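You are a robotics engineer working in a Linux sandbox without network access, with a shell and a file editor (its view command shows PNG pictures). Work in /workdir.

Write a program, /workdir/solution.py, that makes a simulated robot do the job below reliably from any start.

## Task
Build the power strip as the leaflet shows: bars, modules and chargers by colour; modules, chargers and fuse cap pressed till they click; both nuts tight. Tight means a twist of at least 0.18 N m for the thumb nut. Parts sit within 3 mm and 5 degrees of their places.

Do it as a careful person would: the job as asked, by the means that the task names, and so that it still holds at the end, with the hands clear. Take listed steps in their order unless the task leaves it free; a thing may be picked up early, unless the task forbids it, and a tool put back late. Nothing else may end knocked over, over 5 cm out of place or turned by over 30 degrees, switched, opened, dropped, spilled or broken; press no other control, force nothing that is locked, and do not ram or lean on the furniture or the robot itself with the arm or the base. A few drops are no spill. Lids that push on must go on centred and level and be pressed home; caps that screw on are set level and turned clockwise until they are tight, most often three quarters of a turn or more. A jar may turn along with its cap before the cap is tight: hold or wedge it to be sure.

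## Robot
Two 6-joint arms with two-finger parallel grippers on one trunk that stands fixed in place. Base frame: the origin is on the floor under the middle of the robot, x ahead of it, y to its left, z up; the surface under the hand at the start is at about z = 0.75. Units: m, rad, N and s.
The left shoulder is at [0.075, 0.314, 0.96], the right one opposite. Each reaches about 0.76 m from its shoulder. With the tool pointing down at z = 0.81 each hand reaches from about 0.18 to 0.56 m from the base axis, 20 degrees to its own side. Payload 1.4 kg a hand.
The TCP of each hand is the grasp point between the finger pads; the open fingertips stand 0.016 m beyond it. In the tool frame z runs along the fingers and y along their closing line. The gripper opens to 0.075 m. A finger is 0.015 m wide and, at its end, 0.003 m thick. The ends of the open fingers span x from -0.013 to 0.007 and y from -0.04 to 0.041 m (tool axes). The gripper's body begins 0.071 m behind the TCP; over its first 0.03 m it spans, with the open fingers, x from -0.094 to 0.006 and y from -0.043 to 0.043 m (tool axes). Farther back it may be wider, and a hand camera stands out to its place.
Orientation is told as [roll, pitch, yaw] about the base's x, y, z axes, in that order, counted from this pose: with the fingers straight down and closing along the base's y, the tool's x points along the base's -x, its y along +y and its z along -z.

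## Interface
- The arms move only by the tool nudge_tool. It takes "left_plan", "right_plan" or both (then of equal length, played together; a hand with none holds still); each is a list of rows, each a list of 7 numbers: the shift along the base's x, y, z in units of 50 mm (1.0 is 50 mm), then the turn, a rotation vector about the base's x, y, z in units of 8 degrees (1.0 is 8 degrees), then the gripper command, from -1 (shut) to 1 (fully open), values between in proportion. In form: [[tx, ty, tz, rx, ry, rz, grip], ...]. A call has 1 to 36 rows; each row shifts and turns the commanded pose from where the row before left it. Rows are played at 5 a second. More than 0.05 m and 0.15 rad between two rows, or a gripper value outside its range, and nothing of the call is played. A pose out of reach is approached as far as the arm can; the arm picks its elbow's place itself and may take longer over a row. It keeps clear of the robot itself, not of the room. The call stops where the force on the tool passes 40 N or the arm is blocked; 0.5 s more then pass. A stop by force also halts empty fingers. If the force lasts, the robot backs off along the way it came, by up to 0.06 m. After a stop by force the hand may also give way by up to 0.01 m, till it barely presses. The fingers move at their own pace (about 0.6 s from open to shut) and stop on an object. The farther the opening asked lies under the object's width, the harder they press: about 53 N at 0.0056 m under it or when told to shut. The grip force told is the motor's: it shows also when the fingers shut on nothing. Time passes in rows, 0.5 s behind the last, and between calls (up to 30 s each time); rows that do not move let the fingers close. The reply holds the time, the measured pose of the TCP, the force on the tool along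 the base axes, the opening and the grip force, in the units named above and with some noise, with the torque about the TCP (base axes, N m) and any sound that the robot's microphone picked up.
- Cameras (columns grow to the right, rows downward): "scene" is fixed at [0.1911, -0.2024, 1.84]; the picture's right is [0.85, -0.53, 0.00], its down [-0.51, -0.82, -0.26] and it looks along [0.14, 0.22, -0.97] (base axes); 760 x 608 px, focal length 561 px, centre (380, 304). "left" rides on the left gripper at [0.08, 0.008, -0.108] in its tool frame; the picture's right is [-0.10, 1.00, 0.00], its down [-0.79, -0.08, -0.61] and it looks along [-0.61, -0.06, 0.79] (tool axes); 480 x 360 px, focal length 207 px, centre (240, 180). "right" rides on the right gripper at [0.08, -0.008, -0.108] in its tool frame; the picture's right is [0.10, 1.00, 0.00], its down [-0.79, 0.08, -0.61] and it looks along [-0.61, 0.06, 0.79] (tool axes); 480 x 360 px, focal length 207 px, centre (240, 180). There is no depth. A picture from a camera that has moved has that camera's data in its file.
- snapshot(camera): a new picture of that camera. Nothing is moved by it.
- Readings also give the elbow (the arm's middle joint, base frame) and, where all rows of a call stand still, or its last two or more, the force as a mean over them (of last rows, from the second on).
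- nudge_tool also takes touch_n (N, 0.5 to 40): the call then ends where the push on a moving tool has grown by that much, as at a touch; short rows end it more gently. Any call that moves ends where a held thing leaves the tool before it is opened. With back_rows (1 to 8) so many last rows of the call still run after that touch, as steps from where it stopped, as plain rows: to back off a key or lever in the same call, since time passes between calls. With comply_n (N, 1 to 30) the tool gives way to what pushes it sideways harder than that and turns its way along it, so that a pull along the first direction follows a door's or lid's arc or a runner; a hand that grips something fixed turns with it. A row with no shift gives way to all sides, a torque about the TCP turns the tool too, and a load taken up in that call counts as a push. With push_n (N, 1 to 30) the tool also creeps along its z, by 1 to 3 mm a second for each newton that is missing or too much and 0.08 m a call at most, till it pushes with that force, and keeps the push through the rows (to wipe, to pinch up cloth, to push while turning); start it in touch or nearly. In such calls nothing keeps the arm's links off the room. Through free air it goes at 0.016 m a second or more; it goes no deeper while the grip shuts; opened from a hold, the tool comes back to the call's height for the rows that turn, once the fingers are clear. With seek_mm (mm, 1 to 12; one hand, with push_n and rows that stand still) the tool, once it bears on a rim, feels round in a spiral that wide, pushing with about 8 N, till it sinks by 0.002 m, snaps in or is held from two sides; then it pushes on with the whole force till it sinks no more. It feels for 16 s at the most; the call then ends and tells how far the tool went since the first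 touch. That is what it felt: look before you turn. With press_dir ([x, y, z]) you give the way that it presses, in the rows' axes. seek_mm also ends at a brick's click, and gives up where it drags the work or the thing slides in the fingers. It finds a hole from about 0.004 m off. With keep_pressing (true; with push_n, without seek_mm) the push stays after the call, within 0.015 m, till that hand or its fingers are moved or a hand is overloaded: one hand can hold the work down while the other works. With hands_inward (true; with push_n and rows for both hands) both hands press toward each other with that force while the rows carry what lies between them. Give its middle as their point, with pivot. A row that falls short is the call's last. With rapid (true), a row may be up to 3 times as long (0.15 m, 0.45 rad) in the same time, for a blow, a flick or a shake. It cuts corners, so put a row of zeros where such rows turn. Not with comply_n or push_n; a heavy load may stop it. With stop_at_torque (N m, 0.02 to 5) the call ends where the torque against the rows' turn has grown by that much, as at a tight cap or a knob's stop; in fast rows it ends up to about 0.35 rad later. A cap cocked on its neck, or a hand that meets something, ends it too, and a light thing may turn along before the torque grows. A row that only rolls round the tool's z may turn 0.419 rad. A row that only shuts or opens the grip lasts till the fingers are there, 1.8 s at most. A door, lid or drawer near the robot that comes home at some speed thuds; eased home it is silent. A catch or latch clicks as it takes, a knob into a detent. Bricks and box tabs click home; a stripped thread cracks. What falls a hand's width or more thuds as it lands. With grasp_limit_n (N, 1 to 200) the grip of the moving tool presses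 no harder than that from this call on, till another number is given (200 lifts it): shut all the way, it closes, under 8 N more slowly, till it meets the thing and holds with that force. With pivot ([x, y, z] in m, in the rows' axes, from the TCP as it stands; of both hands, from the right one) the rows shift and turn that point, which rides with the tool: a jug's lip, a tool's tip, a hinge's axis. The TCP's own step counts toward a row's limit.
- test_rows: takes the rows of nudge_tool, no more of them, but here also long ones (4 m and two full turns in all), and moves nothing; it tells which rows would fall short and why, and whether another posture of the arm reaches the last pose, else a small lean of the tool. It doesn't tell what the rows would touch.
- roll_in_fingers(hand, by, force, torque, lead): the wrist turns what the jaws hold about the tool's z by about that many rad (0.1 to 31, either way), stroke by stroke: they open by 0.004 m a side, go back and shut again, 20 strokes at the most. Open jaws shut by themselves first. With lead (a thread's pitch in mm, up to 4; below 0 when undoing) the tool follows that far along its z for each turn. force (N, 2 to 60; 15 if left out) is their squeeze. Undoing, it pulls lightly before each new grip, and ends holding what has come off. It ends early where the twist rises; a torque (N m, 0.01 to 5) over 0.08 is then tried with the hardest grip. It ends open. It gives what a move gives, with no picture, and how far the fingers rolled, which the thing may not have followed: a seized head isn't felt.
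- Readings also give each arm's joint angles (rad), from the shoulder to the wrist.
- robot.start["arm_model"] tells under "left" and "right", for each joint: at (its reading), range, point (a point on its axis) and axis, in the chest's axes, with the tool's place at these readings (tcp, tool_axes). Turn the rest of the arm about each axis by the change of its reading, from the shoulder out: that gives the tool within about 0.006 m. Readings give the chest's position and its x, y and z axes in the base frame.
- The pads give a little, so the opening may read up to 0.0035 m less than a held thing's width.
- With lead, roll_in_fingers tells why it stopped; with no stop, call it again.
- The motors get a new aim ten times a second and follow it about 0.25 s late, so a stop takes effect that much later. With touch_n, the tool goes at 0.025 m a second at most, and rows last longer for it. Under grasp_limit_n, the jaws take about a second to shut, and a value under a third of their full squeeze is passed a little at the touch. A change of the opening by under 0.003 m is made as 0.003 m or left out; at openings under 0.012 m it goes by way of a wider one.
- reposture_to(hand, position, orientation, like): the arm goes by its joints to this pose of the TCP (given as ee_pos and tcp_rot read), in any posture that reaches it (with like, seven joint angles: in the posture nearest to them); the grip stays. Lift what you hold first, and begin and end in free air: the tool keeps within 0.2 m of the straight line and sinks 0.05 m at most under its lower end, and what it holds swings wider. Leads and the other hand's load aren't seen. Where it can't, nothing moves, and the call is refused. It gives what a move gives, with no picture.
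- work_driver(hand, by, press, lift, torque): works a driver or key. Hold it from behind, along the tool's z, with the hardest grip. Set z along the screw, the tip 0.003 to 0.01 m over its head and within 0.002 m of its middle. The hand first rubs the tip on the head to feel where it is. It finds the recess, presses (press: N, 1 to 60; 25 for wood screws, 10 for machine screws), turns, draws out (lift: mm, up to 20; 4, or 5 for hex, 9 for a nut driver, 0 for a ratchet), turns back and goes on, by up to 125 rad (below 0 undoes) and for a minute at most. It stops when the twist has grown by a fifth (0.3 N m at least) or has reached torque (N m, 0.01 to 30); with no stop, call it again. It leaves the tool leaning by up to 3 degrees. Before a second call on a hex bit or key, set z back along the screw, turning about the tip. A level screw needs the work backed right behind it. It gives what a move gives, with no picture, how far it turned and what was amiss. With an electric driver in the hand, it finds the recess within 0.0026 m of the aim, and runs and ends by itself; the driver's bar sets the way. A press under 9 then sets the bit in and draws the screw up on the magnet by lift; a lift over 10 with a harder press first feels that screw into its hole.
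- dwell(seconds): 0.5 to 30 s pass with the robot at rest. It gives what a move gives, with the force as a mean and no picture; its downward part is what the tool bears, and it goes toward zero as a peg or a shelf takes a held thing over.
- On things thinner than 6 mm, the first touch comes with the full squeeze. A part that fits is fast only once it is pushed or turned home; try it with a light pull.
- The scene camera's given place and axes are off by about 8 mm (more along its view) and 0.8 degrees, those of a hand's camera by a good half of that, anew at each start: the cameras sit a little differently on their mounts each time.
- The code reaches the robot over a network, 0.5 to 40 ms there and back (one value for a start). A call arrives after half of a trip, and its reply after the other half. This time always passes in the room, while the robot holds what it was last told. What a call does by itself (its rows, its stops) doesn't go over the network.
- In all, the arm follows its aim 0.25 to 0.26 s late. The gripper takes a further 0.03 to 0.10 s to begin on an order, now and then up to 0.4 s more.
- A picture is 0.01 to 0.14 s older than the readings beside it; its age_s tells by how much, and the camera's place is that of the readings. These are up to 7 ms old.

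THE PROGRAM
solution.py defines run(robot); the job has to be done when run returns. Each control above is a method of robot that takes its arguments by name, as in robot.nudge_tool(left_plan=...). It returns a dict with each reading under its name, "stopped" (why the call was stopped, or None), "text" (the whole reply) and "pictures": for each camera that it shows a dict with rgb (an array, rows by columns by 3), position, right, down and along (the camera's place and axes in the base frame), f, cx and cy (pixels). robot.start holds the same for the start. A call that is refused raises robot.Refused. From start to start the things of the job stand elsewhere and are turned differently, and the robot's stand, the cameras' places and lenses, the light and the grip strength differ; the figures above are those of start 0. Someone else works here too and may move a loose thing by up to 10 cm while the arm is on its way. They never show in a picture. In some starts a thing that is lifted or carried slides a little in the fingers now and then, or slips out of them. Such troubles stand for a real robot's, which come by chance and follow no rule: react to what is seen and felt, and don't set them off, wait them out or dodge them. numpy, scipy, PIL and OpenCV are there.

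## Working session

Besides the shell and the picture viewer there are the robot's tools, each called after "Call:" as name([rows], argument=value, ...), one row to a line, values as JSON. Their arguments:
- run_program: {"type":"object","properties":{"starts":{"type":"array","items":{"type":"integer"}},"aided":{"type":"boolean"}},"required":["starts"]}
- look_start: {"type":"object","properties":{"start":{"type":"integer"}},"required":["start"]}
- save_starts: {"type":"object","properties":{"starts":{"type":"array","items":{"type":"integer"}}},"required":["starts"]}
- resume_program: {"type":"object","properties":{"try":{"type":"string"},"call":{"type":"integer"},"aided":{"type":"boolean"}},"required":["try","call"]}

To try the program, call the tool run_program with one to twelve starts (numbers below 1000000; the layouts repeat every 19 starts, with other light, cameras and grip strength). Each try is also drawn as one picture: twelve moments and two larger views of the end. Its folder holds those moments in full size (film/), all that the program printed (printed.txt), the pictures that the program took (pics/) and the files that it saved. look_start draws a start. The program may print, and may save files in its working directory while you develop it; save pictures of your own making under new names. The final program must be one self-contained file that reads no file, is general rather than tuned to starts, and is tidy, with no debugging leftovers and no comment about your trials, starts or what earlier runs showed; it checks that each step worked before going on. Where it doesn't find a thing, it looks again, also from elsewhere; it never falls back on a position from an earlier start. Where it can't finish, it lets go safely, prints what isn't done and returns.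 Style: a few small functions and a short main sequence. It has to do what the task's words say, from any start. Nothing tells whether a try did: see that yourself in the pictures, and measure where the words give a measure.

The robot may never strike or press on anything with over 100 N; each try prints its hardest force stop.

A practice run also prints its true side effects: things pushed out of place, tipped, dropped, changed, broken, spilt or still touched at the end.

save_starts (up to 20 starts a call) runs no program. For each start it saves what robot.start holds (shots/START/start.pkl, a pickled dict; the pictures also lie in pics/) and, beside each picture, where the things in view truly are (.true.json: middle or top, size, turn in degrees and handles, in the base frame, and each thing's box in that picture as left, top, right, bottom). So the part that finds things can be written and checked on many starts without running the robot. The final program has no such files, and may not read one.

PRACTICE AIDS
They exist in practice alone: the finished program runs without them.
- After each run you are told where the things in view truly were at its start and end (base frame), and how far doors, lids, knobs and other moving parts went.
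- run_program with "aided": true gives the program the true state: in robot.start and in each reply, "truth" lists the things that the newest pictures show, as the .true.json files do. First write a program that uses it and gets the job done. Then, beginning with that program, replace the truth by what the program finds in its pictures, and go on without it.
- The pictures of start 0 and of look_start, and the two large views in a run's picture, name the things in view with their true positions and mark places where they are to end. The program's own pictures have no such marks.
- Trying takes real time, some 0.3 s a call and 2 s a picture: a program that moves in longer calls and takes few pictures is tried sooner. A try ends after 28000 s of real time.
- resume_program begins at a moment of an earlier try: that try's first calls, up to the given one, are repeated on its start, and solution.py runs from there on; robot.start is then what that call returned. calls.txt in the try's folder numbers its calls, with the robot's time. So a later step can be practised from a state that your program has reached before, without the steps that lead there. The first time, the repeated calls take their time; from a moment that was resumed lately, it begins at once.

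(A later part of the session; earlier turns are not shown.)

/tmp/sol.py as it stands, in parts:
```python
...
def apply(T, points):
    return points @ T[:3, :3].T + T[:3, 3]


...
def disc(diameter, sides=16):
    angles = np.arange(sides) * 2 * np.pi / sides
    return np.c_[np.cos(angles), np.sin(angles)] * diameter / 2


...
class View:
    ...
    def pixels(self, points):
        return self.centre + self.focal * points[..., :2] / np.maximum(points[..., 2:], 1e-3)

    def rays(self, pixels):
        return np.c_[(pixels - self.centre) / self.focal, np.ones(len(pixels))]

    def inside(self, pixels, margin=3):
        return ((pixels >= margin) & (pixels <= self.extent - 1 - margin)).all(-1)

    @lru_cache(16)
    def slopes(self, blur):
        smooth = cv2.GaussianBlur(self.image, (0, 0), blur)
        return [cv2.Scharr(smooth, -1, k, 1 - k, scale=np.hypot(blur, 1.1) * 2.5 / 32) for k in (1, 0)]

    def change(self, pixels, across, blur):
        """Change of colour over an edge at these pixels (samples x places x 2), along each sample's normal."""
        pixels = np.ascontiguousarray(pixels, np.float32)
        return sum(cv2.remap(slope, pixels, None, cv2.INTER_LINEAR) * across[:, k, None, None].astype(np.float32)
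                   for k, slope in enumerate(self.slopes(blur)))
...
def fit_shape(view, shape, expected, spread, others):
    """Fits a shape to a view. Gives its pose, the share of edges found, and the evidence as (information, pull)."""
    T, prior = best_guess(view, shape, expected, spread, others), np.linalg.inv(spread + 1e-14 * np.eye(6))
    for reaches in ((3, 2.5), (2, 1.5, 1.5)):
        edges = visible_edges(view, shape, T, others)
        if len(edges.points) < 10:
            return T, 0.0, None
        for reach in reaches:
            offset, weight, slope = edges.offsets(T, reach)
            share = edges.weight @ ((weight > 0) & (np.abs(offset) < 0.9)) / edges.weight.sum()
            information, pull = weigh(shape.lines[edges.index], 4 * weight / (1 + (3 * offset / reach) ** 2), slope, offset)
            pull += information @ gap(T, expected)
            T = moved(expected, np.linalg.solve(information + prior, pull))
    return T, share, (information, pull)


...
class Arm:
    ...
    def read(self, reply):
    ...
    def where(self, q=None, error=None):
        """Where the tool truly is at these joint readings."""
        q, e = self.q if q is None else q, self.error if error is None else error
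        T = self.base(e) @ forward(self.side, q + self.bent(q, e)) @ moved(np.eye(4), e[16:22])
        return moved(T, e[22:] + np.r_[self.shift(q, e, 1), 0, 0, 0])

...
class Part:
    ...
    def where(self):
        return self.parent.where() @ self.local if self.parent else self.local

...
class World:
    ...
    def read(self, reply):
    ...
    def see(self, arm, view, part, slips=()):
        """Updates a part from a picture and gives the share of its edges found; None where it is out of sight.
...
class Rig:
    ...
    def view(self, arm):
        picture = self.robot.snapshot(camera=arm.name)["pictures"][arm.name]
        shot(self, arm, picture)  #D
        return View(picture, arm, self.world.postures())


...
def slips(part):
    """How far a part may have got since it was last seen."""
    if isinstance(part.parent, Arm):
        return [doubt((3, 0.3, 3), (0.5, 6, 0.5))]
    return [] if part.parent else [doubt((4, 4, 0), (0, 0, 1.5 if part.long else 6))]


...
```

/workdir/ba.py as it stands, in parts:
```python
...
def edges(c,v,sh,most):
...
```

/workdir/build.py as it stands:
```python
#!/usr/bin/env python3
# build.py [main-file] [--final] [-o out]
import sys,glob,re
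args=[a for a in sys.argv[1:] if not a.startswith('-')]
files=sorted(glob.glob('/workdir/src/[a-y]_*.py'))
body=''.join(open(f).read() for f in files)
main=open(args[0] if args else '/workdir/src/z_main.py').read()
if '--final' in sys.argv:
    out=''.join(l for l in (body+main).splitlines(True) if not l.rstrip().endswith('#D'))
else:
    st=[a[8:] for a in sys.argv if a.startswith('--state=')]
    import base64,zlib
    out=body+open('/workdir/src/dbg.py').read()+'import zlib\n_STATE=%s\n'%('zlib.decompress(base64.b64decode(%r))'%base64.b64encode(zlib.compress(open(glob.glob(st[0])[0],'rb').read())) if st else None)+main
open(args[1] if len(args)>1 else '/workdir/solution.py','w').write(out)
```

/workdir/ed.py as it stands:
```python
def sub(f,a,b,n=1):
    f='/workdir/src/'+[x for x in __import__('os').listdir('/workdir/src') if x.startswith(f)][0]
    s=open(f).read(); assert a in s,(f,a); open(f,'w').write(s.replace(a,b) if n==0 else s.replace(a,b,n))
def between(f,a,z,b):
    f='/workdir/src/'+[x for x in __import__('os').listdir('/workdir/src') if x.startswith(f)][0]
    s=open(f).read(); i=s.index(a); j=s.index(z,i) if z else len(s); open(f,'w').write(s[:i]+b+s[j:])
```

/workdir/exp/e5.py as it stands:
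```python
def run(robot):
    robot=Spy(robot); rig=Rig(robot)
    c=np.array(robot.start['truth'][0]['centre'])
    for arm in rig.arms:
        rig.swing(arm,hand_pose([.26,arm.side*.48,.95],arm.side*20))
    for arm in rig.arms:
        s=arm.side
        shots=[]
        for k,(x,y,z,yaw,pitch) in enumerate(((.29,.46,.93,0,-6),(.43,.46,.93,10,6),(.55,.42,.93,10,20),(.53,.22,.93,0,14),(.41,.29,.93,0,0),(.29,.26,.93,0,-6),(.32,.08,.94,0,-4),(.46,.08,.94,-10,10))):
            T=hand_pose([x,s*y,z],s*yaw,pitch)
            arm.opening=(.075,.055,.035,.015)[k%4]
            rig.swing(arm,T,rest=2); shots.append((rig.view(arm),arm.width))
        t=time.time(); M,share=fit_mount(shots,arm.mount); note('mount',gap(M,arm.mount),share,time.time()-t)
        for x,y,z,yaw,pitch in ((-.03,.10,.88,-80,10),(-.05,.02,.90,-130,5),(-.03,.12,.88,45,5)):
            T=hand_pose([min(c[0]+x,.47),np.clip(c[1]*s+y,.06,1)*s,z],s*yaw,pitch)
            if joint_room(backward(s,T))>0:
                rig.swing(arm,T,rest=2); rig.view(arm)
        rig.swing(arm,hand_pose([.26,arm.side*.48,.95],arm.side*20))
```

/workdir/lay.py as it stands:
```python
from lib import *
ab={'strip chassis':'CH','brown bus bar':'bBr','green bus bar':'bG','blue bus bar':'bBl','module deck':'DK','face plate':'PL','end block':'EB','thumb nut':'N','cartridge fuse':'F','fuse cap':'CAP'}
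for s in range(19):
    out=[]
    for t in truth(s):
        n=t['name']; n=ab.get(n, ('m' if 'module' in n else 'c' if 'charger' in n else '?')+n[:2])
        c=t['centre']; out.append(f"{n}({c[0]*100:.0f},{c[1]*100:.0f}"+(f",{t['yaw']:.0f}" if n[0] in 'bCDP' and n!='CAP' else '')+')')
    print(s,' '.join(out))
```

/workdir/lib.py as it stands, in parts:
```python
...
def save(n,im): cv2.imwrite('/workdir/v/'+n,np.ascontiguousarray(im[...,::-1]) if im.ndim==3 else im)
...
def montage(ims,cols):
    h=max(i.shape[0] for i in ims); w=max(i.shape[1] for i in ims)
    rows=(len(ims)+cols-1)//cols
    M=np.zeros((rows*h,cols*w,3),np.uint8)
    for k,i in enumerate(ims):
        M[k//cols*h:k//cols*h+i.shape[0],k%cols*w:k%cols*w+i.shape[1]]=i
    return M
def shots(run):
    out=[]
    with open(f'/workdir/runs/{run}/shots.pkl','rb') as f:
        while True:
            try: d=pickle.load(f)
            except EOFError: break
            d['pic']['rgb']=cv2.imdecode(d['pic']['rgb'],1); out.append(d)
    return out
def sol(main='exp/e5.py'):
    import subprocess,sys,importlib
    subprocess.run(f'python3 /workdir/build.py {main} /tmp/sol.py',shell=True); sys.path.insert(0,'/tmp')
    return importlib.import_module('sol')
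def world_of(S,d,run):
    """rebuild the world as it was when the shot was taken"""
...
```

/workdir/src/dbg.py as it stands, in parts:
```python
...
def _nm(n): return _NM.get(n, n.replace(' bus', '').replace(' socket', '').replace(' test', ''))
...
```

```bash
cd /workdir && export OMP_NUM_THREADS=1 && cat lib.py | head -60; grep -n -E '^#(10[4-9]|11[01]) ' runs/032_start58/log.txt | cut -c1-150; sed -n '/^#106 /,/^#112 /p' runs/032_start58/log.txt | grep see | cut -c1-150; cat tr.py
```

```text
import pickle, json, numpy as np, cv2
def load(s): return pickle.load(open(f'/workdir/shots/{s}/start.pkl','rb'))
def truth(s):
    T={}
    for c in ('scene','left','right'):
        for t in json.load(open(f'/workdir/shots/{s}/pics/000_{c}.true.json'))['things']:
            T[(t['name'],tuple(t['centre']))]=t
    return list(T.values())
def proj(p,P):
    d=np.asarray(P,float)-p['position']
    z=d@p['along']
    return np.stack([p['cx']+p['f']*(d@p['right'])/z,p['cy']+p['f']*(d@p['down'])/z],-1)
def ortho(p,x0,x1,y0,y1,z,res):
    xs=np.arange(x1,x0,-res); ys=np.arange(y1,y0,-res)
    Y,X=np.meshgrid(ys,xs)
    uv=proj(p,np.stack([X,Y,np.full_like(X,z)],-1)).astype(np.float32)
    return cv2.remap(p['rgb'],uv[...,0]-.5,uv[...,1]-.5,cv2.INTER_CUBIC)
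def save(n,im): cv2.imwrite('/workdir/v/'+n,np.ascontiguousarray(im[...,::-1]) if im.ndim==3 else im)
def readpic(path):
    p=json.load(open(path.replace('.png','.json')))
    p={k:(np.array(v) if isinstance(v,list) else v) for k,v in p.items()}
    p['rgb']=cv2.imread(path)[...,::-1].copy()
    return p
def montage(ims,cols):
    h=max(i.shape[0] for i in ims); w=max(i.shape[1] for i in ims)
    rows=(len(ims)+cols-1)//cols
    M=np.zeros((rows*h,cols*w,3),np.uint8)
    for k,i in enumerate(ims):
        M[k//cols*h:k//cols*h+i.shape[0],k%cols*w:k%cols*w+i.shape[1]]=i
    return M
def shots(run):
    out=[]
    with open(f'/workdir/runs/{run}/shots.pkl','rb') as f:
        while True:
            try: d=pickle.load(f)
            except EOFError: break
            d['pic']['rgb']=cv2.imdecode(d['pic']['rgb'],1); out.append(d)
    return out
def sol(main='exp/e5.py'):
    import subprocess,sys,importlib
    subprocess.run(f'python3 /workdir/build.py {main} /tmp/sol.py',shell=True); sys.path.insert(0,'/tmp')
    return importlib.import_module('sol')
def world_of(S,d,run):
    """rebuild the world as it was when the shot was taken"""
    w=S.World(load(int(run.split('start')[1].split('_')[0])%19))
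    w.parts=[S.Part(p['name']) for p in d['parts']]
    for a,s in zip(w.arms,d['arms']):
        a.__dict__.update(s); a.held=None if s['held'] is None else w.parts[s['held']]
    for p,s in zip(w.parts,d['parts']):
        p.local,p.slot,p.parent=s['local'],s['slot'],None if s['parent'] is None else (w.arms+w.parts)[s['parent']]
    w.cov=d['cov']; arm=w.arms[d['arm']=='right']
    return w,arm,S.View(d['pic'],arm,w.postures())
def plot(rows,name='a.png',W=1500,H=150):
    ims=[]
    for label,ys in rows:
        ys=np.atleast_2d(np.array(ys,float)); im=np.full((H,W,3),255,np.uint8); lo,hi=np.nanmin(ys),np.nanmax(ys)
        for y,c in zip(ys,[(255,0,0),(0,150,0),(0,0,255),(0,0,0)]):
            P=np.int32(np.c_[np.linspace(5,W-5,len(y)),H-5-(y-lo)/(hi-lo+1e-12)*(H-10)]); cv2.polylines(im,[P],False,c,1,cv2.LINE_AA)
            for p in P: cv2.circle(im,tuple(p),2,c,-1)
        cv2.putText(im,'%s  %.2f..%.2f'%(label,lo,hi),(5,14),0,.5,(0,0,0)); im[-1]=0; ims.append(im)
652:#104 178.6 l 2 {'grasp_limit_n': 6} at [676.9 171.2 776.7] lag [ 2.7  0.9 -0.4] F [-2.1  0.6  0.8] w 4.6
653:#105 180.5 l 7  at [672.8 171.1 802.2] lag [4.7 0.4 9.9] F [ 2.7 -0.6 -1.7] w 2.9
654:#106 181.4 l 2 {'grasp_limit_n': 200} at [672.7 171.1 801.7] lag [ 4.8  0.4 10.4] F [-0.5  0.2 -0.9] w 2.0
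655:#107 shot 48 left
661:#108 184.8 l 12  at [538.  -21.1 826.2] lag [ 0.6 -2.1  4.3] F [ 2.5 -0.6 -0.6] w 2.0
663:#109 188.6 r 16  at [ 542.4 -246.6  890.1] lag [ 1.4  1.  -1.4] F [-3.3 -0.2 -0.4] w 15.0
665:#110 shot 49 left
669:#111 shot 50 right
see left green bar 101 0.82 False [ 0.8  0.5 -0.1  2.1  0.3 -0.6]
see left blue bar 429 0.76 False [ 0.4  0.2 -0.7  0.2 -0.1  0.1]
see left green bar 111 0.79 False [0. 0. 0. 0. 0. 0.]
see left chassis 500 0.98 False [ 0.7  0.   1.  -0.   0.2  0.1]
see left brown bar 164 0.99 False [-0.2  0.  -0.2 -0.  -0.   0. ]
see right chassis 500 0.69 False [ 1.  -1.9 -2.   0.1  0.2  0.1]
see right green bar 347 0.63 True [ 0.7 -3.4  2.3 -1.2  2.4  3.9]
# tr.py RUN name idx...: estimate vs truth, relative to chassis
from lib import *
import sys
S=sol(); S.note=lambda *a:None
run,name=sys.argv[1:3]; sh=shots(run)
for i in map(int,sys.argv[3:]):
    w,arm,v=world_of(S,sh[i],run); T={S._nm(t['name']):t for t in sh[i]['truth']}
    p=min([p for p in w.parts if p.name==name],key=lambda p:S.distance(p,arm.where()[:3,3])); ch=[p for p in w.parts if p.name=='chassis'][0]
    c=lambda p:S.apply(p.where(),(p.shape.low+p.shape.high)/2)*1e3
    e=lambda p:'%s y%.1f t%.1f'%(c(p),S.heading(p.where()[:3,0]),np.arccos(abs(p.where()[2,2]))/S.DEG)
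    t=lambda n:'%s y%s t%s'%(np.array(T[n]['centre'])*1e3,T[n]['yaw'],T[n].get('tilt')) if n in T else None
    print(i,arm.name[0],'est',e(p),'true',t(name),'| ch',e(ch),t('chassis'))
```

```bash
cd /workdir && export OMP_NUM_THREADS=1 && python3 tr.py 032_start58 deck 46 47 48 49 50; python3 tr.py 032_start58 'green bar' 47 48 49 50 52 54 56; python3 sh.py 032_start58 47 48 49 50 -s 1.5 -k 2; python3 lay.py | sed -n 1,6p | cut -c1-700
```

```text
46 l est [ 671.8 -189.9  767.8] y-91.4 t0.2 true [ 669. -192.  766.] y-91.0 t0 | ch [540.8 -25.7 785.5] y-86.9 t0.0 [538. -29. 784.] y-87.0 t0
47 l est [ 671.8 -189.9  767.8] y-91.4 t0.2 true [ 669. -192.  766.] y-91.0 t0 | ch [540.8 -25.8 785.5] y-86.9 t0.0 [538. -29. 784.] y-87.0 t0
48 l est [ 671.8 -189.9  767.8] y-91.4 t0.2 true [ 669. -192.  766.] y-91.0 t0 | ch [540.8 -25.8 785.5] y-86.9 t0.0 [538. -29. 784.] y-87.0 t0
49 l est [ 671.8 -189.9  767.8] y-91.4 t0.2 true [ 668. -215.  766.] y-89.0 t0 | ch [540.8 -25.8 785.5] y-86.9 t0.0 [538. -29. 784.] y-87.0 t0
50 r est [ 671.8 -189.9  767.8] y-91.4 t0.2 true [ 668. -215.  766.] y-89.0 t0 | ch [540.9 -26.1 785.5] y-86.9 t0.0 [538. -29. 784.] y-87.0 t0
47 l est [682.9 168.3 761.9] y93.2 t0.5 true [679. 164. 761.] y-87.0 t0 | ch [540.8 -25.8 785.5] y-86.9 t0.0 [538. -29. 784.] y-87.0 t0
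48 l est [678.6 168.2 786.7] y93.3 t20.7 true [676. 163. 783.] y-85.0 t22 | ch [540.8 -25.8 785.5] y-86.9 t0.0 [538. -29. 784.] y-87.0 t0
49 l est [538.9 -24.5 810.9] y93.2 t0.8 true [535. -28. 807.] y-88.0 t5 | ch [540.8 -25.8 785.5] y-86.9 t0.0 [538. -29. 784.] y-87.0 t0
50 r est [538.5 -24.1 811.1] y93.1 t1.0 true [535. -28. 807.] y-88.0 t5 | ch [540.9 -26.1 785.5] y-86.9 t0.0 [538. -29. 784.] y-87.0 t0
52 r est [535.9 -26.4 793.7] y92.9 t1.4 true [533. -31. 794.] y-88.0 t0 | ch [540.4 -26.2 785.5] y-86.9 t0.0 [538. -29. 784.] y-87.0 t0
54 r est [540.5 -24.7 789.6] y93.2 t0.3 true [537. -29. 790.] y-87.0 t1 | ch [540.5 -26.2 785.5] y-86.9 t0.0 [538. -29. 784.] y-87.0 t0
56 r est [541. -24. 785.] y93.5 t3.1 true [538. -28. 783.] y-87.0 t1 | ch [540.5 -26.2 785.5] y-86.9 t0.0 [538. -29. 784.] y-87.0 t0
0 CH(39,12,-87) bBr(58,30,-89) bG(53,31,-87) bBl(46,31,-87) DK(52,-8,-87) PL(28,11,-86) EB(28,-13) EB(31,-35) mfu(31,49) mla(32,39) mwh(22,50) mre(40,38) mbl(25,42) mus(32,57) N(26,-28) N(29,-23)
1 CH(54,-3,-87) bBr(65,16,-87) bG(68,16,-87) bBl(61,16,-87) DK(67,-19,-91) PL(40,-3,-84) EB(42,-28) EB(66,-44) mfu(44,31) mla(48,24) mwh(45,37) mre(55,25) mbl(38,21) mus(53,39) N(57,-32) N(46,-52)
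2 CH(39,-3,-87) bBr(50,16,-87) bG(53,16,-87) bBl(46,16,-87) DK(54,-20,-94) PL(25,-8,-82) EB(36,-26) EB(33,-45) F(40,31) mfu(25,27) mla(31,27) mwh(23,37) mre(40,23) mbl(25,18) mus(41,47) N(30,-37)
3 CH(44,2,-87) bBr(55,21,-87) bG(61,21,-87) bBl(51,21,-87) DK(57,-18,-87) PL(30,1,-85) EB(32,-41) EB(48,-29) mfu(37,39) mla(37,27) mwh(28,40) mre(44,29) mbl(30,26) mus(45,50) N(35,-25) N(34,-30)
4 CH(38,12,-88) bBr(50,31,-87) bG(53,31,-87) bBl(46,31,-87) DK(56,-4,-86) PL(28,11,-84) EB(26,-12) EB(32,-20) F(40,46) mfu(32,44) mla(32,37) mwh(22,55) mre(40,37) mbl(25,39) mus(47,63) N(44,-17)
5 CH(54,-8,-87) bBr(65,11,-87) bG(68,11,-87) bBl(61,11,-87) DK(67,-25,-88) PL(42,-8,-87) EB(40,-36) EB(40,-43) F(55,26) mfu(50,29) mla(47,18) mwh(40,28) mre(55,16) mbl(40,19) mus(40,36) N(66,-52)
```

View /workdir/v/a.png

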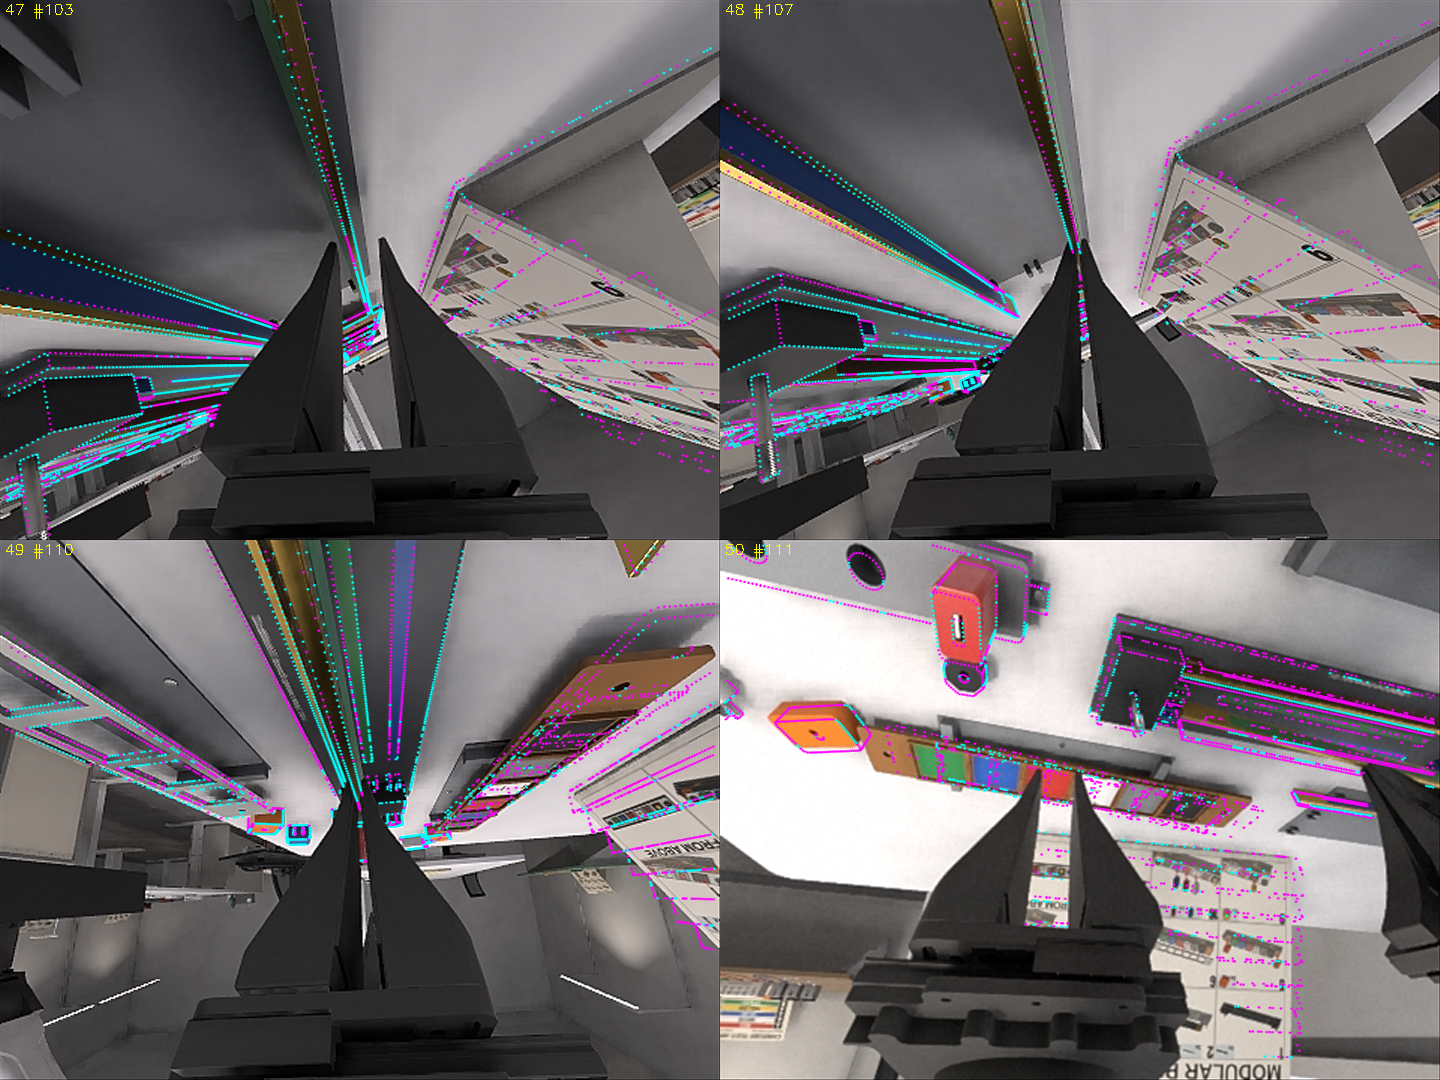

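```bash
cd /workdir && export OMP_NUM_THREADS=1 && python3 tr.py 032_start58 'green bar' 58 62 66 70 74 78 82 86 90 94 98 102 106 110 114 120 126 130 | cut -c1-140; ./st 032_start58 '^#157' 60 'see |miss|shot|KEEP|^#' 120 | head -40
```

```text
58 r est [542.6 -26.1 789.2] y93.1 t0.6 true [540. -30. 787.] y-88.0 t3 | ch [540.5 -26.3 785.5] y-86.9 t0.0 [538. -29. 784.] y-87.0 t0
62 r est [541.2 -25.9 780. ] y93.2 t0.2 true [538. -30. 778.] y-87.0 t3 | ch [540.4 -26.3 785.5] y-86.9 t0.0 [538. -29. 784.] y-87.0 t0
66 r est [541.2 -25.2 777.2] y93.2 t0.1 true [538. -30. 775.] y-87.0 t3 | ch [540.4 -26.4 785.5] y-86.9 t0.0 [538. -29. 784.] y-87.0 t0
70 r est [541.5 -25.2 775.2] y93.2 t0.3 true [539. -30. 773.] y-88.0 t3 | ch [540.5 -26.4 785.5] y-86.9 t0.0 [538. -29. 784.] y-87.0 t0
74 r est [541.6 -25.2 773.6] y93.2 t0.4 true [539. -30. 771.] y-88.0 t2 | ch [540.5 -26.4 785.5] y-86.9 t0.0 [538. -29. 784.] y-87.0 t0
78 r est [540.7 -25.2 773.1] y93.3 t0.2 true [538. -30. 771.] y-87.0 t2 | ch [540.5 -26.4 785.5] y-86.9 t0.0 [538. -29. 784.] y-87.0 t0
82 r est [540.7 -24.9 773.2] y93.3 t0.2 true [538. -30. 771.] y-87.0 t2 | ch [540.5 -26.4 785.5] y-86.9 t0.0 [538. -29. 784.] y-87.0 t0
86 r est [540.4 -24.8 772.2] y93.4 t0.4 true [538. -30. 770.] y-87.0 t2 | ch [540.5 -26.4 785.5] y-86.9 t0.0 [538. -29. 784.] y-87.0 t0
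90 r est [540.5 -24.7 769.4] y93.4 t0.5 true [538. -30. 767.] y-87.0 t1 | ch [540.6 -26.7 785.5] y-86.9 t0.0 [538. -29. 784.] y-87.0 t0
94 r est [540.5 -25.3 769.4] y93.3 t0.9 true [538. -30. 767.] y-87.0 t1 | ch [540.5 -26.9 785.5] y-86.9 t0.0 [538. -29. 784.] y-87.0 t0
98 r est [542.6 -26.7 776.6] y91.6 t4.1 true [540. -30. 772.] y-88.0 t3 | ch [540.4 -26.9 785.5] y-86.9 t0.0 [538. -29. 784.] y-87.0 t0
102 r est [539.6 -27.4 774.6] y92.7 t0.8 true [537. -30. 769.] y-87.0 t2 | ch [540.3 -27.1 785.5] y-87.0 t0.0 [538. -29. 784.] y-87.0 t0
106 r est [540.1 -27.5 772.1] y92.9 t0.8 true [538. -30. 767.] y-87.0 t2 | ch [540.3 -27.2 785.5] y-87.0 t0.0 [538. -29. 784.] y-87.0 t0
110 r est [539.8 -27.8 771.8] y92.9 t0.7 true [537. -30. 767.] y-87.0 t2 | ch [540.1 -27.3 785.5] y-87.0 t0.0 [538. -29. 784.] y-87.0 t0
114 r est [539.6 -27.9 771.8] y92.9 t0.7 true [537. -30. 767.] y-87.0 t2 | ch [540.1 -27.6 785.5] y-86.9 t0.0 [538. -29. 784.] y-87.0 t0
120 r est [539.7 -28.3 771.7] y93.0 t0.5 true [538. -30. 767.] y-87.0 t2 | ch [539.9 -27.8 785.5] y-87.0 t0.0 [538. -29. 784.] y-87.0 t0
126 r est [540.  -28.3 771.6] y93.0 t0.6 true [538. -30. 767.] y-87.0 t2 | ch [540.2 -28.4 785.5] y-86.9 t0.0 [538. -29. 784.] y-87.0 t0
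130 r est [540.1 -28.7 771.6] y93.1 t0.6 true [538. -30. 767.] y-87.0 t1 | ch [540.1 -28.5 785.5] y-87.0 t0.0 [538. -29. 784.] y-87.0 t0
 off 6.6 [-1.5 0.6 6.3 0.2 0.1 0.2] [0. -0.] True [-0.3 1.4 1.8]
 off 6.6 [-1.4 0.2 6. 0.1 0.1 0.1] [0. -0.] False [0.3 1.2 2.3]
 off 6.5 [-1.5 0.1 5.6 0.2 0.4 0.4] [0.2 0.2] True [0.3 1. 1. ]
 off 6.1 [-1.2 -0.3 3.5 -0.1 0.3 0.1] [0.2 0.2] False [0.1 0.8 -0.3]
 off [-1.4 0. 2. -0.3 0.4 0.2]
PRESSED False 5 [-1.6 0.5 2.8 -0.1 0.6 0.4]
 off 4.6 [-1.3 0.3 2.5 0.1 0.4 0.3] [-0.4 -0.1] True [1.2 -0.6 0.5]
 off [-1.8 -0.1 2.2 -0. 0.5 0.3]
PRESSED False 5 [-1.5 -0. 2.4 -0.1 0.9 0.3]
 off 3.6 [-0.9 -0.1 2.1 -0. 0.7 0.1] [0.4 -0.3] True [-0.4 1.8 2.3]
 off [-1.4 -0.1 2.4 -0. 0.7 0.4]
PRESSED False 5 [-1.5 -0.3 2.8 -0.5 1.1 0.3]
 off 4.1 [-1. 0. 2.6 -0.1 0.9 0.2] [-0.2 0.6] True [1.1 1.9 3.5]
 off [-1.5 -0.1 2.4 0.1 0.7 0.3]
PRESSED False 5 [-1.4 0.1 2.6 -0.1 1.2 0.3]
 off 4.6 [-0.5 -0.2 2.2 0.1 0.7 0.1] [-0.3 -0.6] True [-0.1 0.8 0.8]
 off 12.1 [-1.4 2.1 7.9 0.3 0.1 0.2] [-0.3 -0.6] False [-1.6 2.8 -0.2]
 off 19.2 [1.5 -1.6 10.2 0.3 1.3 -0.4] [-0.3 -0.6] False [1. 0.1 -1.4]
 off 12.7 [0.6 -0.3 7.7 0.3 0.8 -0.3] [-0.3 -0.6] False [4. -1.5 -1.3]
 off 9.5 [0.4 -0.5 6.2 0.2 0.8 -0.3] [-0.3 -0.6] False [0.2 0.3 -0.1]
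 off 8.4 [0.6 -0.4 5.4 0.6 0.5 -0.1] [-0.3 -0.6] False [1.1 -0.6 0. ]
 off [0.2 -0.5 3.8 0.4 0.6 -0.1]
PRESSED False 5 [0.4 -0.7 4.8 0.7 0.7 -0.3]
 off 6.3 [0.8 -0.8 4.5 0.3 0.7 -0.2] [0.7 0.3] True [-0.5 1.9 0.5]
 off 6.5 [0.6 -0.4 4.4 0.3 0.6 -0.2] [0.7 0.3] False [-1.4 2.6 2.1]
 off [0.5 -0.5 4.8 0.3 0.6 -0. ]
PRESSED False 5 [0.7 -0. 5.9 0.6 0.7 -0.3]
 off 6.4 [0.8 -0.5 4.9 0.2 0.7 -0.1] [-0.7 0.3] True [-1.7 2.2 0.5]
 off [0.3 -0.8 4.2 0.2 0.6 -0.2]
PRESSED False 5 [0.1 -0.4 5.2 0.2 1. -0.4]
 off 6.5 [0.5 -0.3 5. 0.4 0.6 -0.1] [0.4 -0.8] True [0.6 0.4 1.8]
 off [0.4 -0.9 4.4 0.4 0.5 -0.1]
PRESSED False 5 [0.5 -0.9 5.1 0.5 0.6 -0.3]
 off 6.3 [1.1 -0.5 4.6 0.1 0.6 -0.3] [0.3 0.9] True [-0.9 1.7 2. ]
 off [0.2 -0.3 4.4 0.1 0.5 -0. ]
PRESSED False 5 [0.2 -0.2 5.1 0.2 0.7 -0.2]
 off 6.1 [0.4 -0.4 4.7 0.3 0.4 -0.1] [-0.8 -0.5] True [-0.1 1. 0.7]
 off [0.2 -0.4 4.3 0.2 0.5 -0.1]
PRESSED False 5 [0.1 -0.5 5.6 0.3 0.6 -0.2]
 off 5.9 [0.3 -0.5 4.6 0.1 0.6 -0.1] [1. -0.2] True [-2.1 2.7 0.9]
```

```bash
cd /workdir && export OMP_NUM_THREADS=1 && cat sh.py | head -40; python3 sh.py 032_start58 62 110 -s 3 -c 240,20,480,200 -k 2; cp v/a.png v/b.png; python3 sh.py 032_start58 62 110 -s 3 -c 240,20,480,200 -k 2 -n; python3 -c "
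import cv2,numpy as np
a=cv2.imread('v/a.png');b=cv2.imread('v/b.png');cv2.imwrite('v/a.png',np.vstack([a,b]))"; grep -A3 -E 'shot (62|110) ' runs/032_start58/log.txt | cut -c1-140
```

```text
#!/usr/bin/env python3
# sh.py run idx... [-s scale] [-c x0,y0,x1,y1] [-f (fit first)] [-n (no overlay)]
from lib import *
import sys,argparse,glob
ap=argparse.ArgumentParser(); ap.add_argument('run'); ap.add_argument('idx',nargs='+',type=int); ap.add_argument('-s',type=float,default=2); ap.add_argument('-c',default='0,0,480,360'); ap.add_argument('-f',action='store_true'); ap.add_argument('-n',action='store_true'); ap.add_argument('-k',type=int,default=2)
a=ap.parse_args(); S=sol(); S.note=lambda *x:print(*[(y/S.doubt(1,1)) if isinstance(y,np.ndarray) and y.shape==(6,) else y for y in x])
run=glob.glob('runs/'+a.run+'*')[0][5:]
sh=shots(run); x0,y0,x1,y1=map(int,a.c.split(',')); ims=[]
for i in a.idx:
    d=sh[i]; w,arm,v=world_of(S,d,run)
    if a.f:
        class R: world=w; view=staticmethod(lambda arm:v); chassis=w.parts[0]
        S.look(R,arm)
    im=cv2.warpAffine(d['pic']['rgb'],np.float32([[a.s,0,-x0*a.s],[0,a.s,-y0*a.s]]),(int((x1-x0)*a.s),int((y1-y0)*a.s)),flags=cv2.INTER_CUBIC)
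    C=arm.where()@arm.mount
    for p in [] if a.n else w.parts:
        L=S.inv(C)@p.where(); e=S.visible_edges(v,p.shape,L,w.scene(C,p))
        if not len(e.points): continue
        o,wt,_=e.offsets(L,1.5)
        for u,ok in zip((v.pixels(S.apply(L,e.points))-[x0,y0])*a.s,(wt>0)&(abs(o)<.9)): cv2.circle(im,tuple(np.round(u*8).astype(int)),5,(0,255,255) if ok else (255,0,255),-1,cv2.LINE_AA,3)
    cv2.putText(im,'%d #%d'%(i%len(sh),d['call']),(4,14),0,.5,(255,255,0))
    ims.append(im)
save('a.png',montage(ims,min(a.k,len(ims))))
#129 shot 62 right
see right chassis 500 0.75 False [ 0. -0. -0.  0.  0. -0.]
see right green bar 379 0.31 False [0. 0. 0. 0. 0. 0.]
#130 202.7 l 3  at [540.4 -21.4 795.7] lag [-0.3 -3.5 -0.9] F [-1.2  1.6 -0.5] w 2.0
--
#216 shot 110 right
see right chassis 500 0.74 False [-0.1  0.   0.  -0.  -0.   0. ]
see right green bar 359 0.27 False [0. 0. 0. 0. 0. 0.]
#217 277.0 l 3  at [538.4 -21.9 786.3] lag [ -4.   -1.2 -10.5] F [0.4 1.  5. ] w 2.0
```

View /workdir/v/a.png

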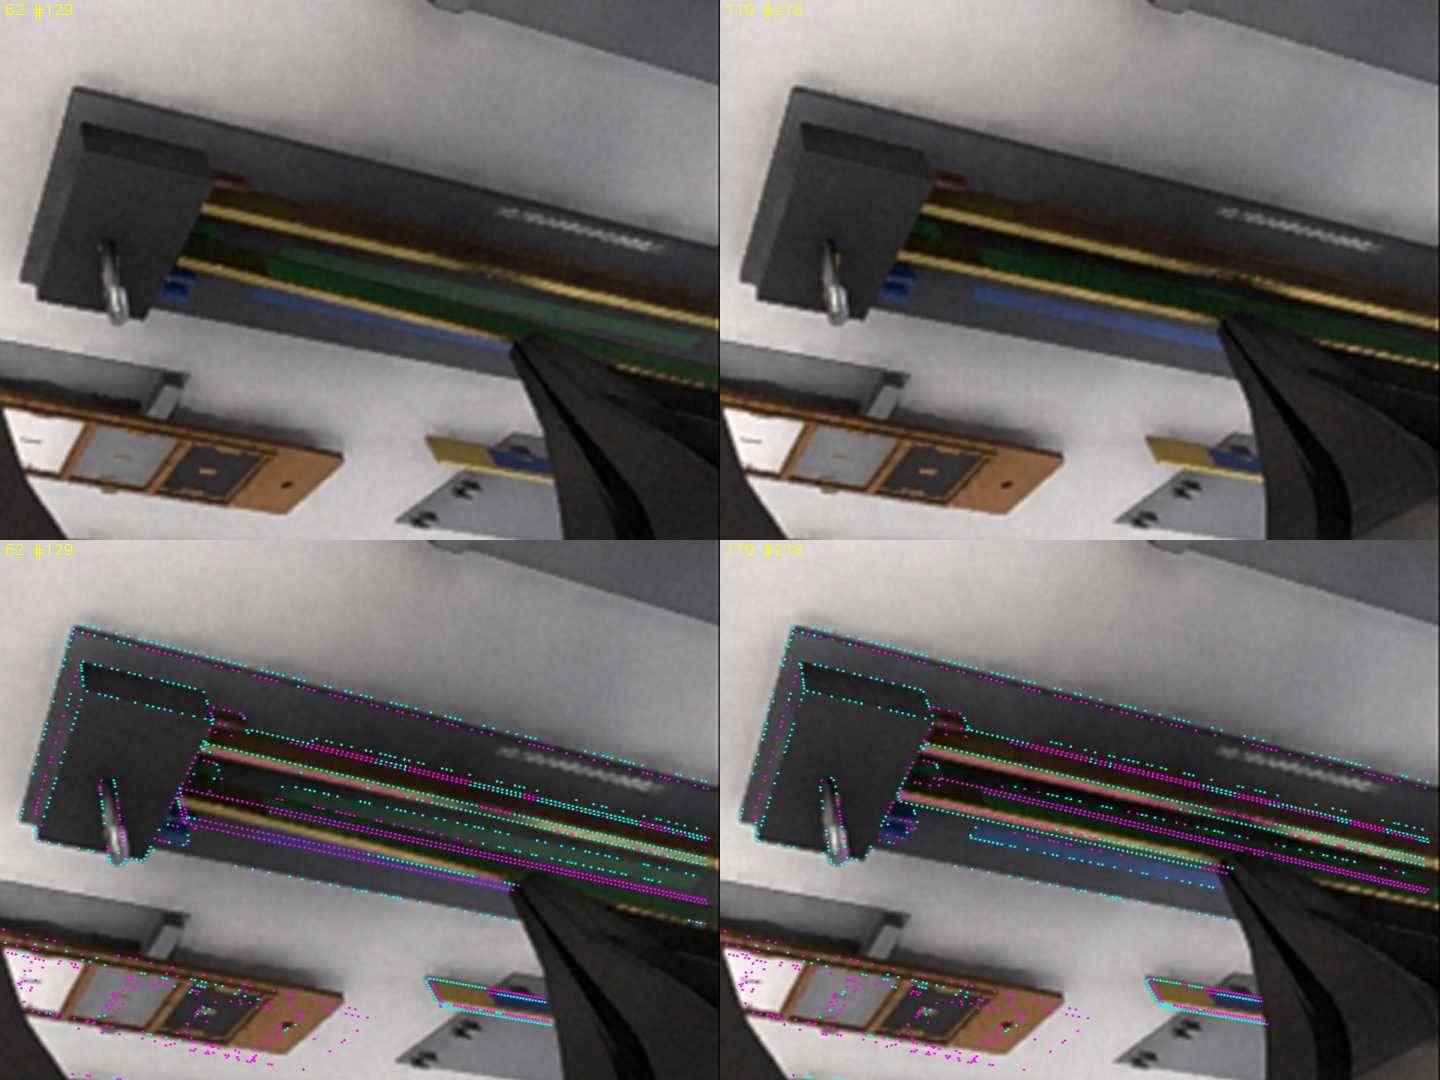

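```bash
cd /workdir && export OMP_NUM_THREADS=1 && python3 - <<'E'
from ed import *
sub('d_view', """            share = edges.weight @ ((weight > 0) & (np.abs(offset) < 0.9)) / edges.weight.sum()
""", """            share = np.average((weight > 0) & (np.abs(offset) < 0.9), weights=edges.weight * view.lit(apply(T, edges.points)))
""")
sub('d_view', """    @lru_cache(16)
""", """    def lit(self, points):
        \"\"\"From 0.1 in deep shadow, where edges hardly show, to 1.\"\"\"
        around = np.float32(self.pixels(points)[:, None] + disc(3, 6))
        return np.clip((cv2.remap(self.image, around, None, cv2.INTER_LINEAR)[..., 0].max(1) / 0.35) ** 2, 0.1, 1)

    @lru_cache(16)
""")
E
cat > t30.py <<'E'
# replay the watcher's fits of a held bar: t30.py RUN name i0 i1
from lib import *
import sys
S=sol(); S.note=lambda *a:None
run,name=sys.argv[1:3]; sh=shots(run)
for i in range(int(sys.argv[3]),int(sys.argv[4]),int(sys.argv[5]) if len(sys.argv)>5 else 1):
    w,arm,v=world_of(S,sh[i],run); T={S._nm(t['name']):t for t in sh[i]['truth']}
    p=[p for p in w.parts if p.name==name][0]; ch=[p for p in w.parts if p.name=='chassis'][0]
    if name not in T: continue
    c=lambda p:S.apply(p.where(),(p.shape.low+p.shape.high)/2)*1e3
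    tr=(np.array(T[name]['centre'])-T['chassis']['centre'])*1e3-[0,0,1]
    e=lambda:'%s t%.1f'%(c(p)-c(ch)-tr,np.arccos(abs(p.where()[2,2]))/S.DEG)
    a=e(); s0=w.see(arm,v,ch,S.slips(ch)); s=w.see(arm,v,p,S.slips(p))
    print(i,arm.name[0],'before',a,'after',e(),'true tilt',T[name]['tilt'],'z',T[name]['centre'][2],'share %.2f %.2f'%(s0 or 0,s or 0))
E
python3 t30.py 032_start58 'green bar' 50 132 4
```

```text
50 r before [0.6 1.  3.6] t1.0 after [ 0.3  1.5 -0.5] t5.5 true tilt 5 z 0.807 share 0.71 0.62
54 r before [ 1.   1.5 -0.9] t0.3 after [ 1.   1.5 -0.8] t0.4 true tilt 1 z 0.79 share 0.83 0.52
58 r before [0.1 1.1 1.8] t0.6 after [0.1 1.1 1.8] t0.6 true tilt 3 z 0.787 share 0.83 0.47
62 r before [0.7 1.4 1.6] t0.2 after [0.7 1.4 1.6] t0.2 true tilt 3 z 0.778 share 0.77 0.50
66 r before [0.8 2.1 1.8] t0.1 after [0.8 2.1 1.8] t0.1 true tilt 3 z 0.775 share 0.77 0.49
70 r before [0.1 2.2 1.7] t0.3 after [0.1 2.2 1.7] t0.3 true tilt 3 z 0.773 share 0.76 0.42
74 r before [0.1 2.2 2.1] t0.4 after [0.1 2.2 2.1] t0.4 true tilt 2 z 0.771 share 0.80 0.49
78 r before [0.3 2.2 1.7] t0.2 after [0.3 2.2 1.7] t0.2 true tilt 2 z 0.771 share 0.81 0.50
82 r before [0.3 2.5 1.7] t0.2 after [0.3 2.5 1.7] t0.2 true tilt 2 z 0.771 share 0.81 0.40
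86 r before [-0.   2.7  1.7] t0.4 after [0.  0.4 1.1] t2.2 true tilt 2 z 0.77 share 0.81 0.52
90 r before [-0.   3.   1.9] t0.5 after [0.2 1.3 4.3] t2.2 true tilt 1 z 0.767 share 0.74 0.70
94 r before [0.  2.6 1.9] t0.9 after [0.3 0.7 4.7] t2.2 true tilt 1 z 0.767 share 0.74 0.63
98 r before [0.2 1.2 4.1] t4.1 after [0.2 1.2 4.1] t4.1 true tilt 3 z 0.772 share 0.78 0.47
102 r before [0.3 0.7 5.1] t0.8 after [0.3 0.9 5.4] t0.1 true tilt 2 z 0.769 share 0.79 0.70
106 r before [-0.2  0.7  4.6] t0.8 after [-0.1 -0.2  4.8] t0.5 true tilt 2 z 0.767 share 0.78 0.70
110 r before [0.6 0.5 4.4] t0.7 after [0.6 0.1 4.5] t0.5 true tilt 2 z 0.767 share 0.76 0.67
114 r before [0.5 0.7 4.4] t0.7 after [ 0.5 -2.5  2.8] t0.9 true tilt 2 z 0.767 share 0.75 0.57
118 r before [0.6 1.1 4.3] t0.6 after [ 0.6 -0.9  3. ] t0.7 true tilt 2 z 0.767 share 0.75 0.54
122 r before [-0.1  1.1  4.2] t0.5 after [-0.2 -0.9  3.1] t0.7 true tilt 2 z 0.767 share 0.80 0.56
126 r before [-0.2  1.1  4.2] t0.6 after [-0.1  0.2  4.3] t0.5 true tilt 2 z 0.767 share 0.78 0.68
130 r before [-0.   0.9  4.1] t0.6 after [0.  0.1 4.3] t0.6 true tilt 1 z 0.767 share 0.79 0.69
```

```bash
cd /workdir && export OMP_NUM_THREADS=1 && cat > t31.py <<'E'
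from lib import *
import sys,re
ims=[]
for run in sys.argv[1:]:
    L=open(f'runs/{run}/log.txt').read().split('\n'); last=[]; idx=[]
    for l in L:
        m=re.match(r'#\d+ shot (\d+) (\w+)',l)
        if m: last.append(int(m[1]))
        if l.startswith('PLACED') and 'blue bar' in l: idx+=last[-3:]
    if not idx: continue
    sh=shots(run)
    for i in idx[:3]:
        im=sh[i]['pic']['rgb'][:250].copy(); cv2.putText(im,'%s %d'%(run,i),(4,14),0,.5,(255,0,0)); ims.append(im)
save('a.png',montage(ims,3))
E
python3 t31.py 032_start57 032_start75 020_start40 020_start41 020_start45 020_start39
```

```text
(no output)
```

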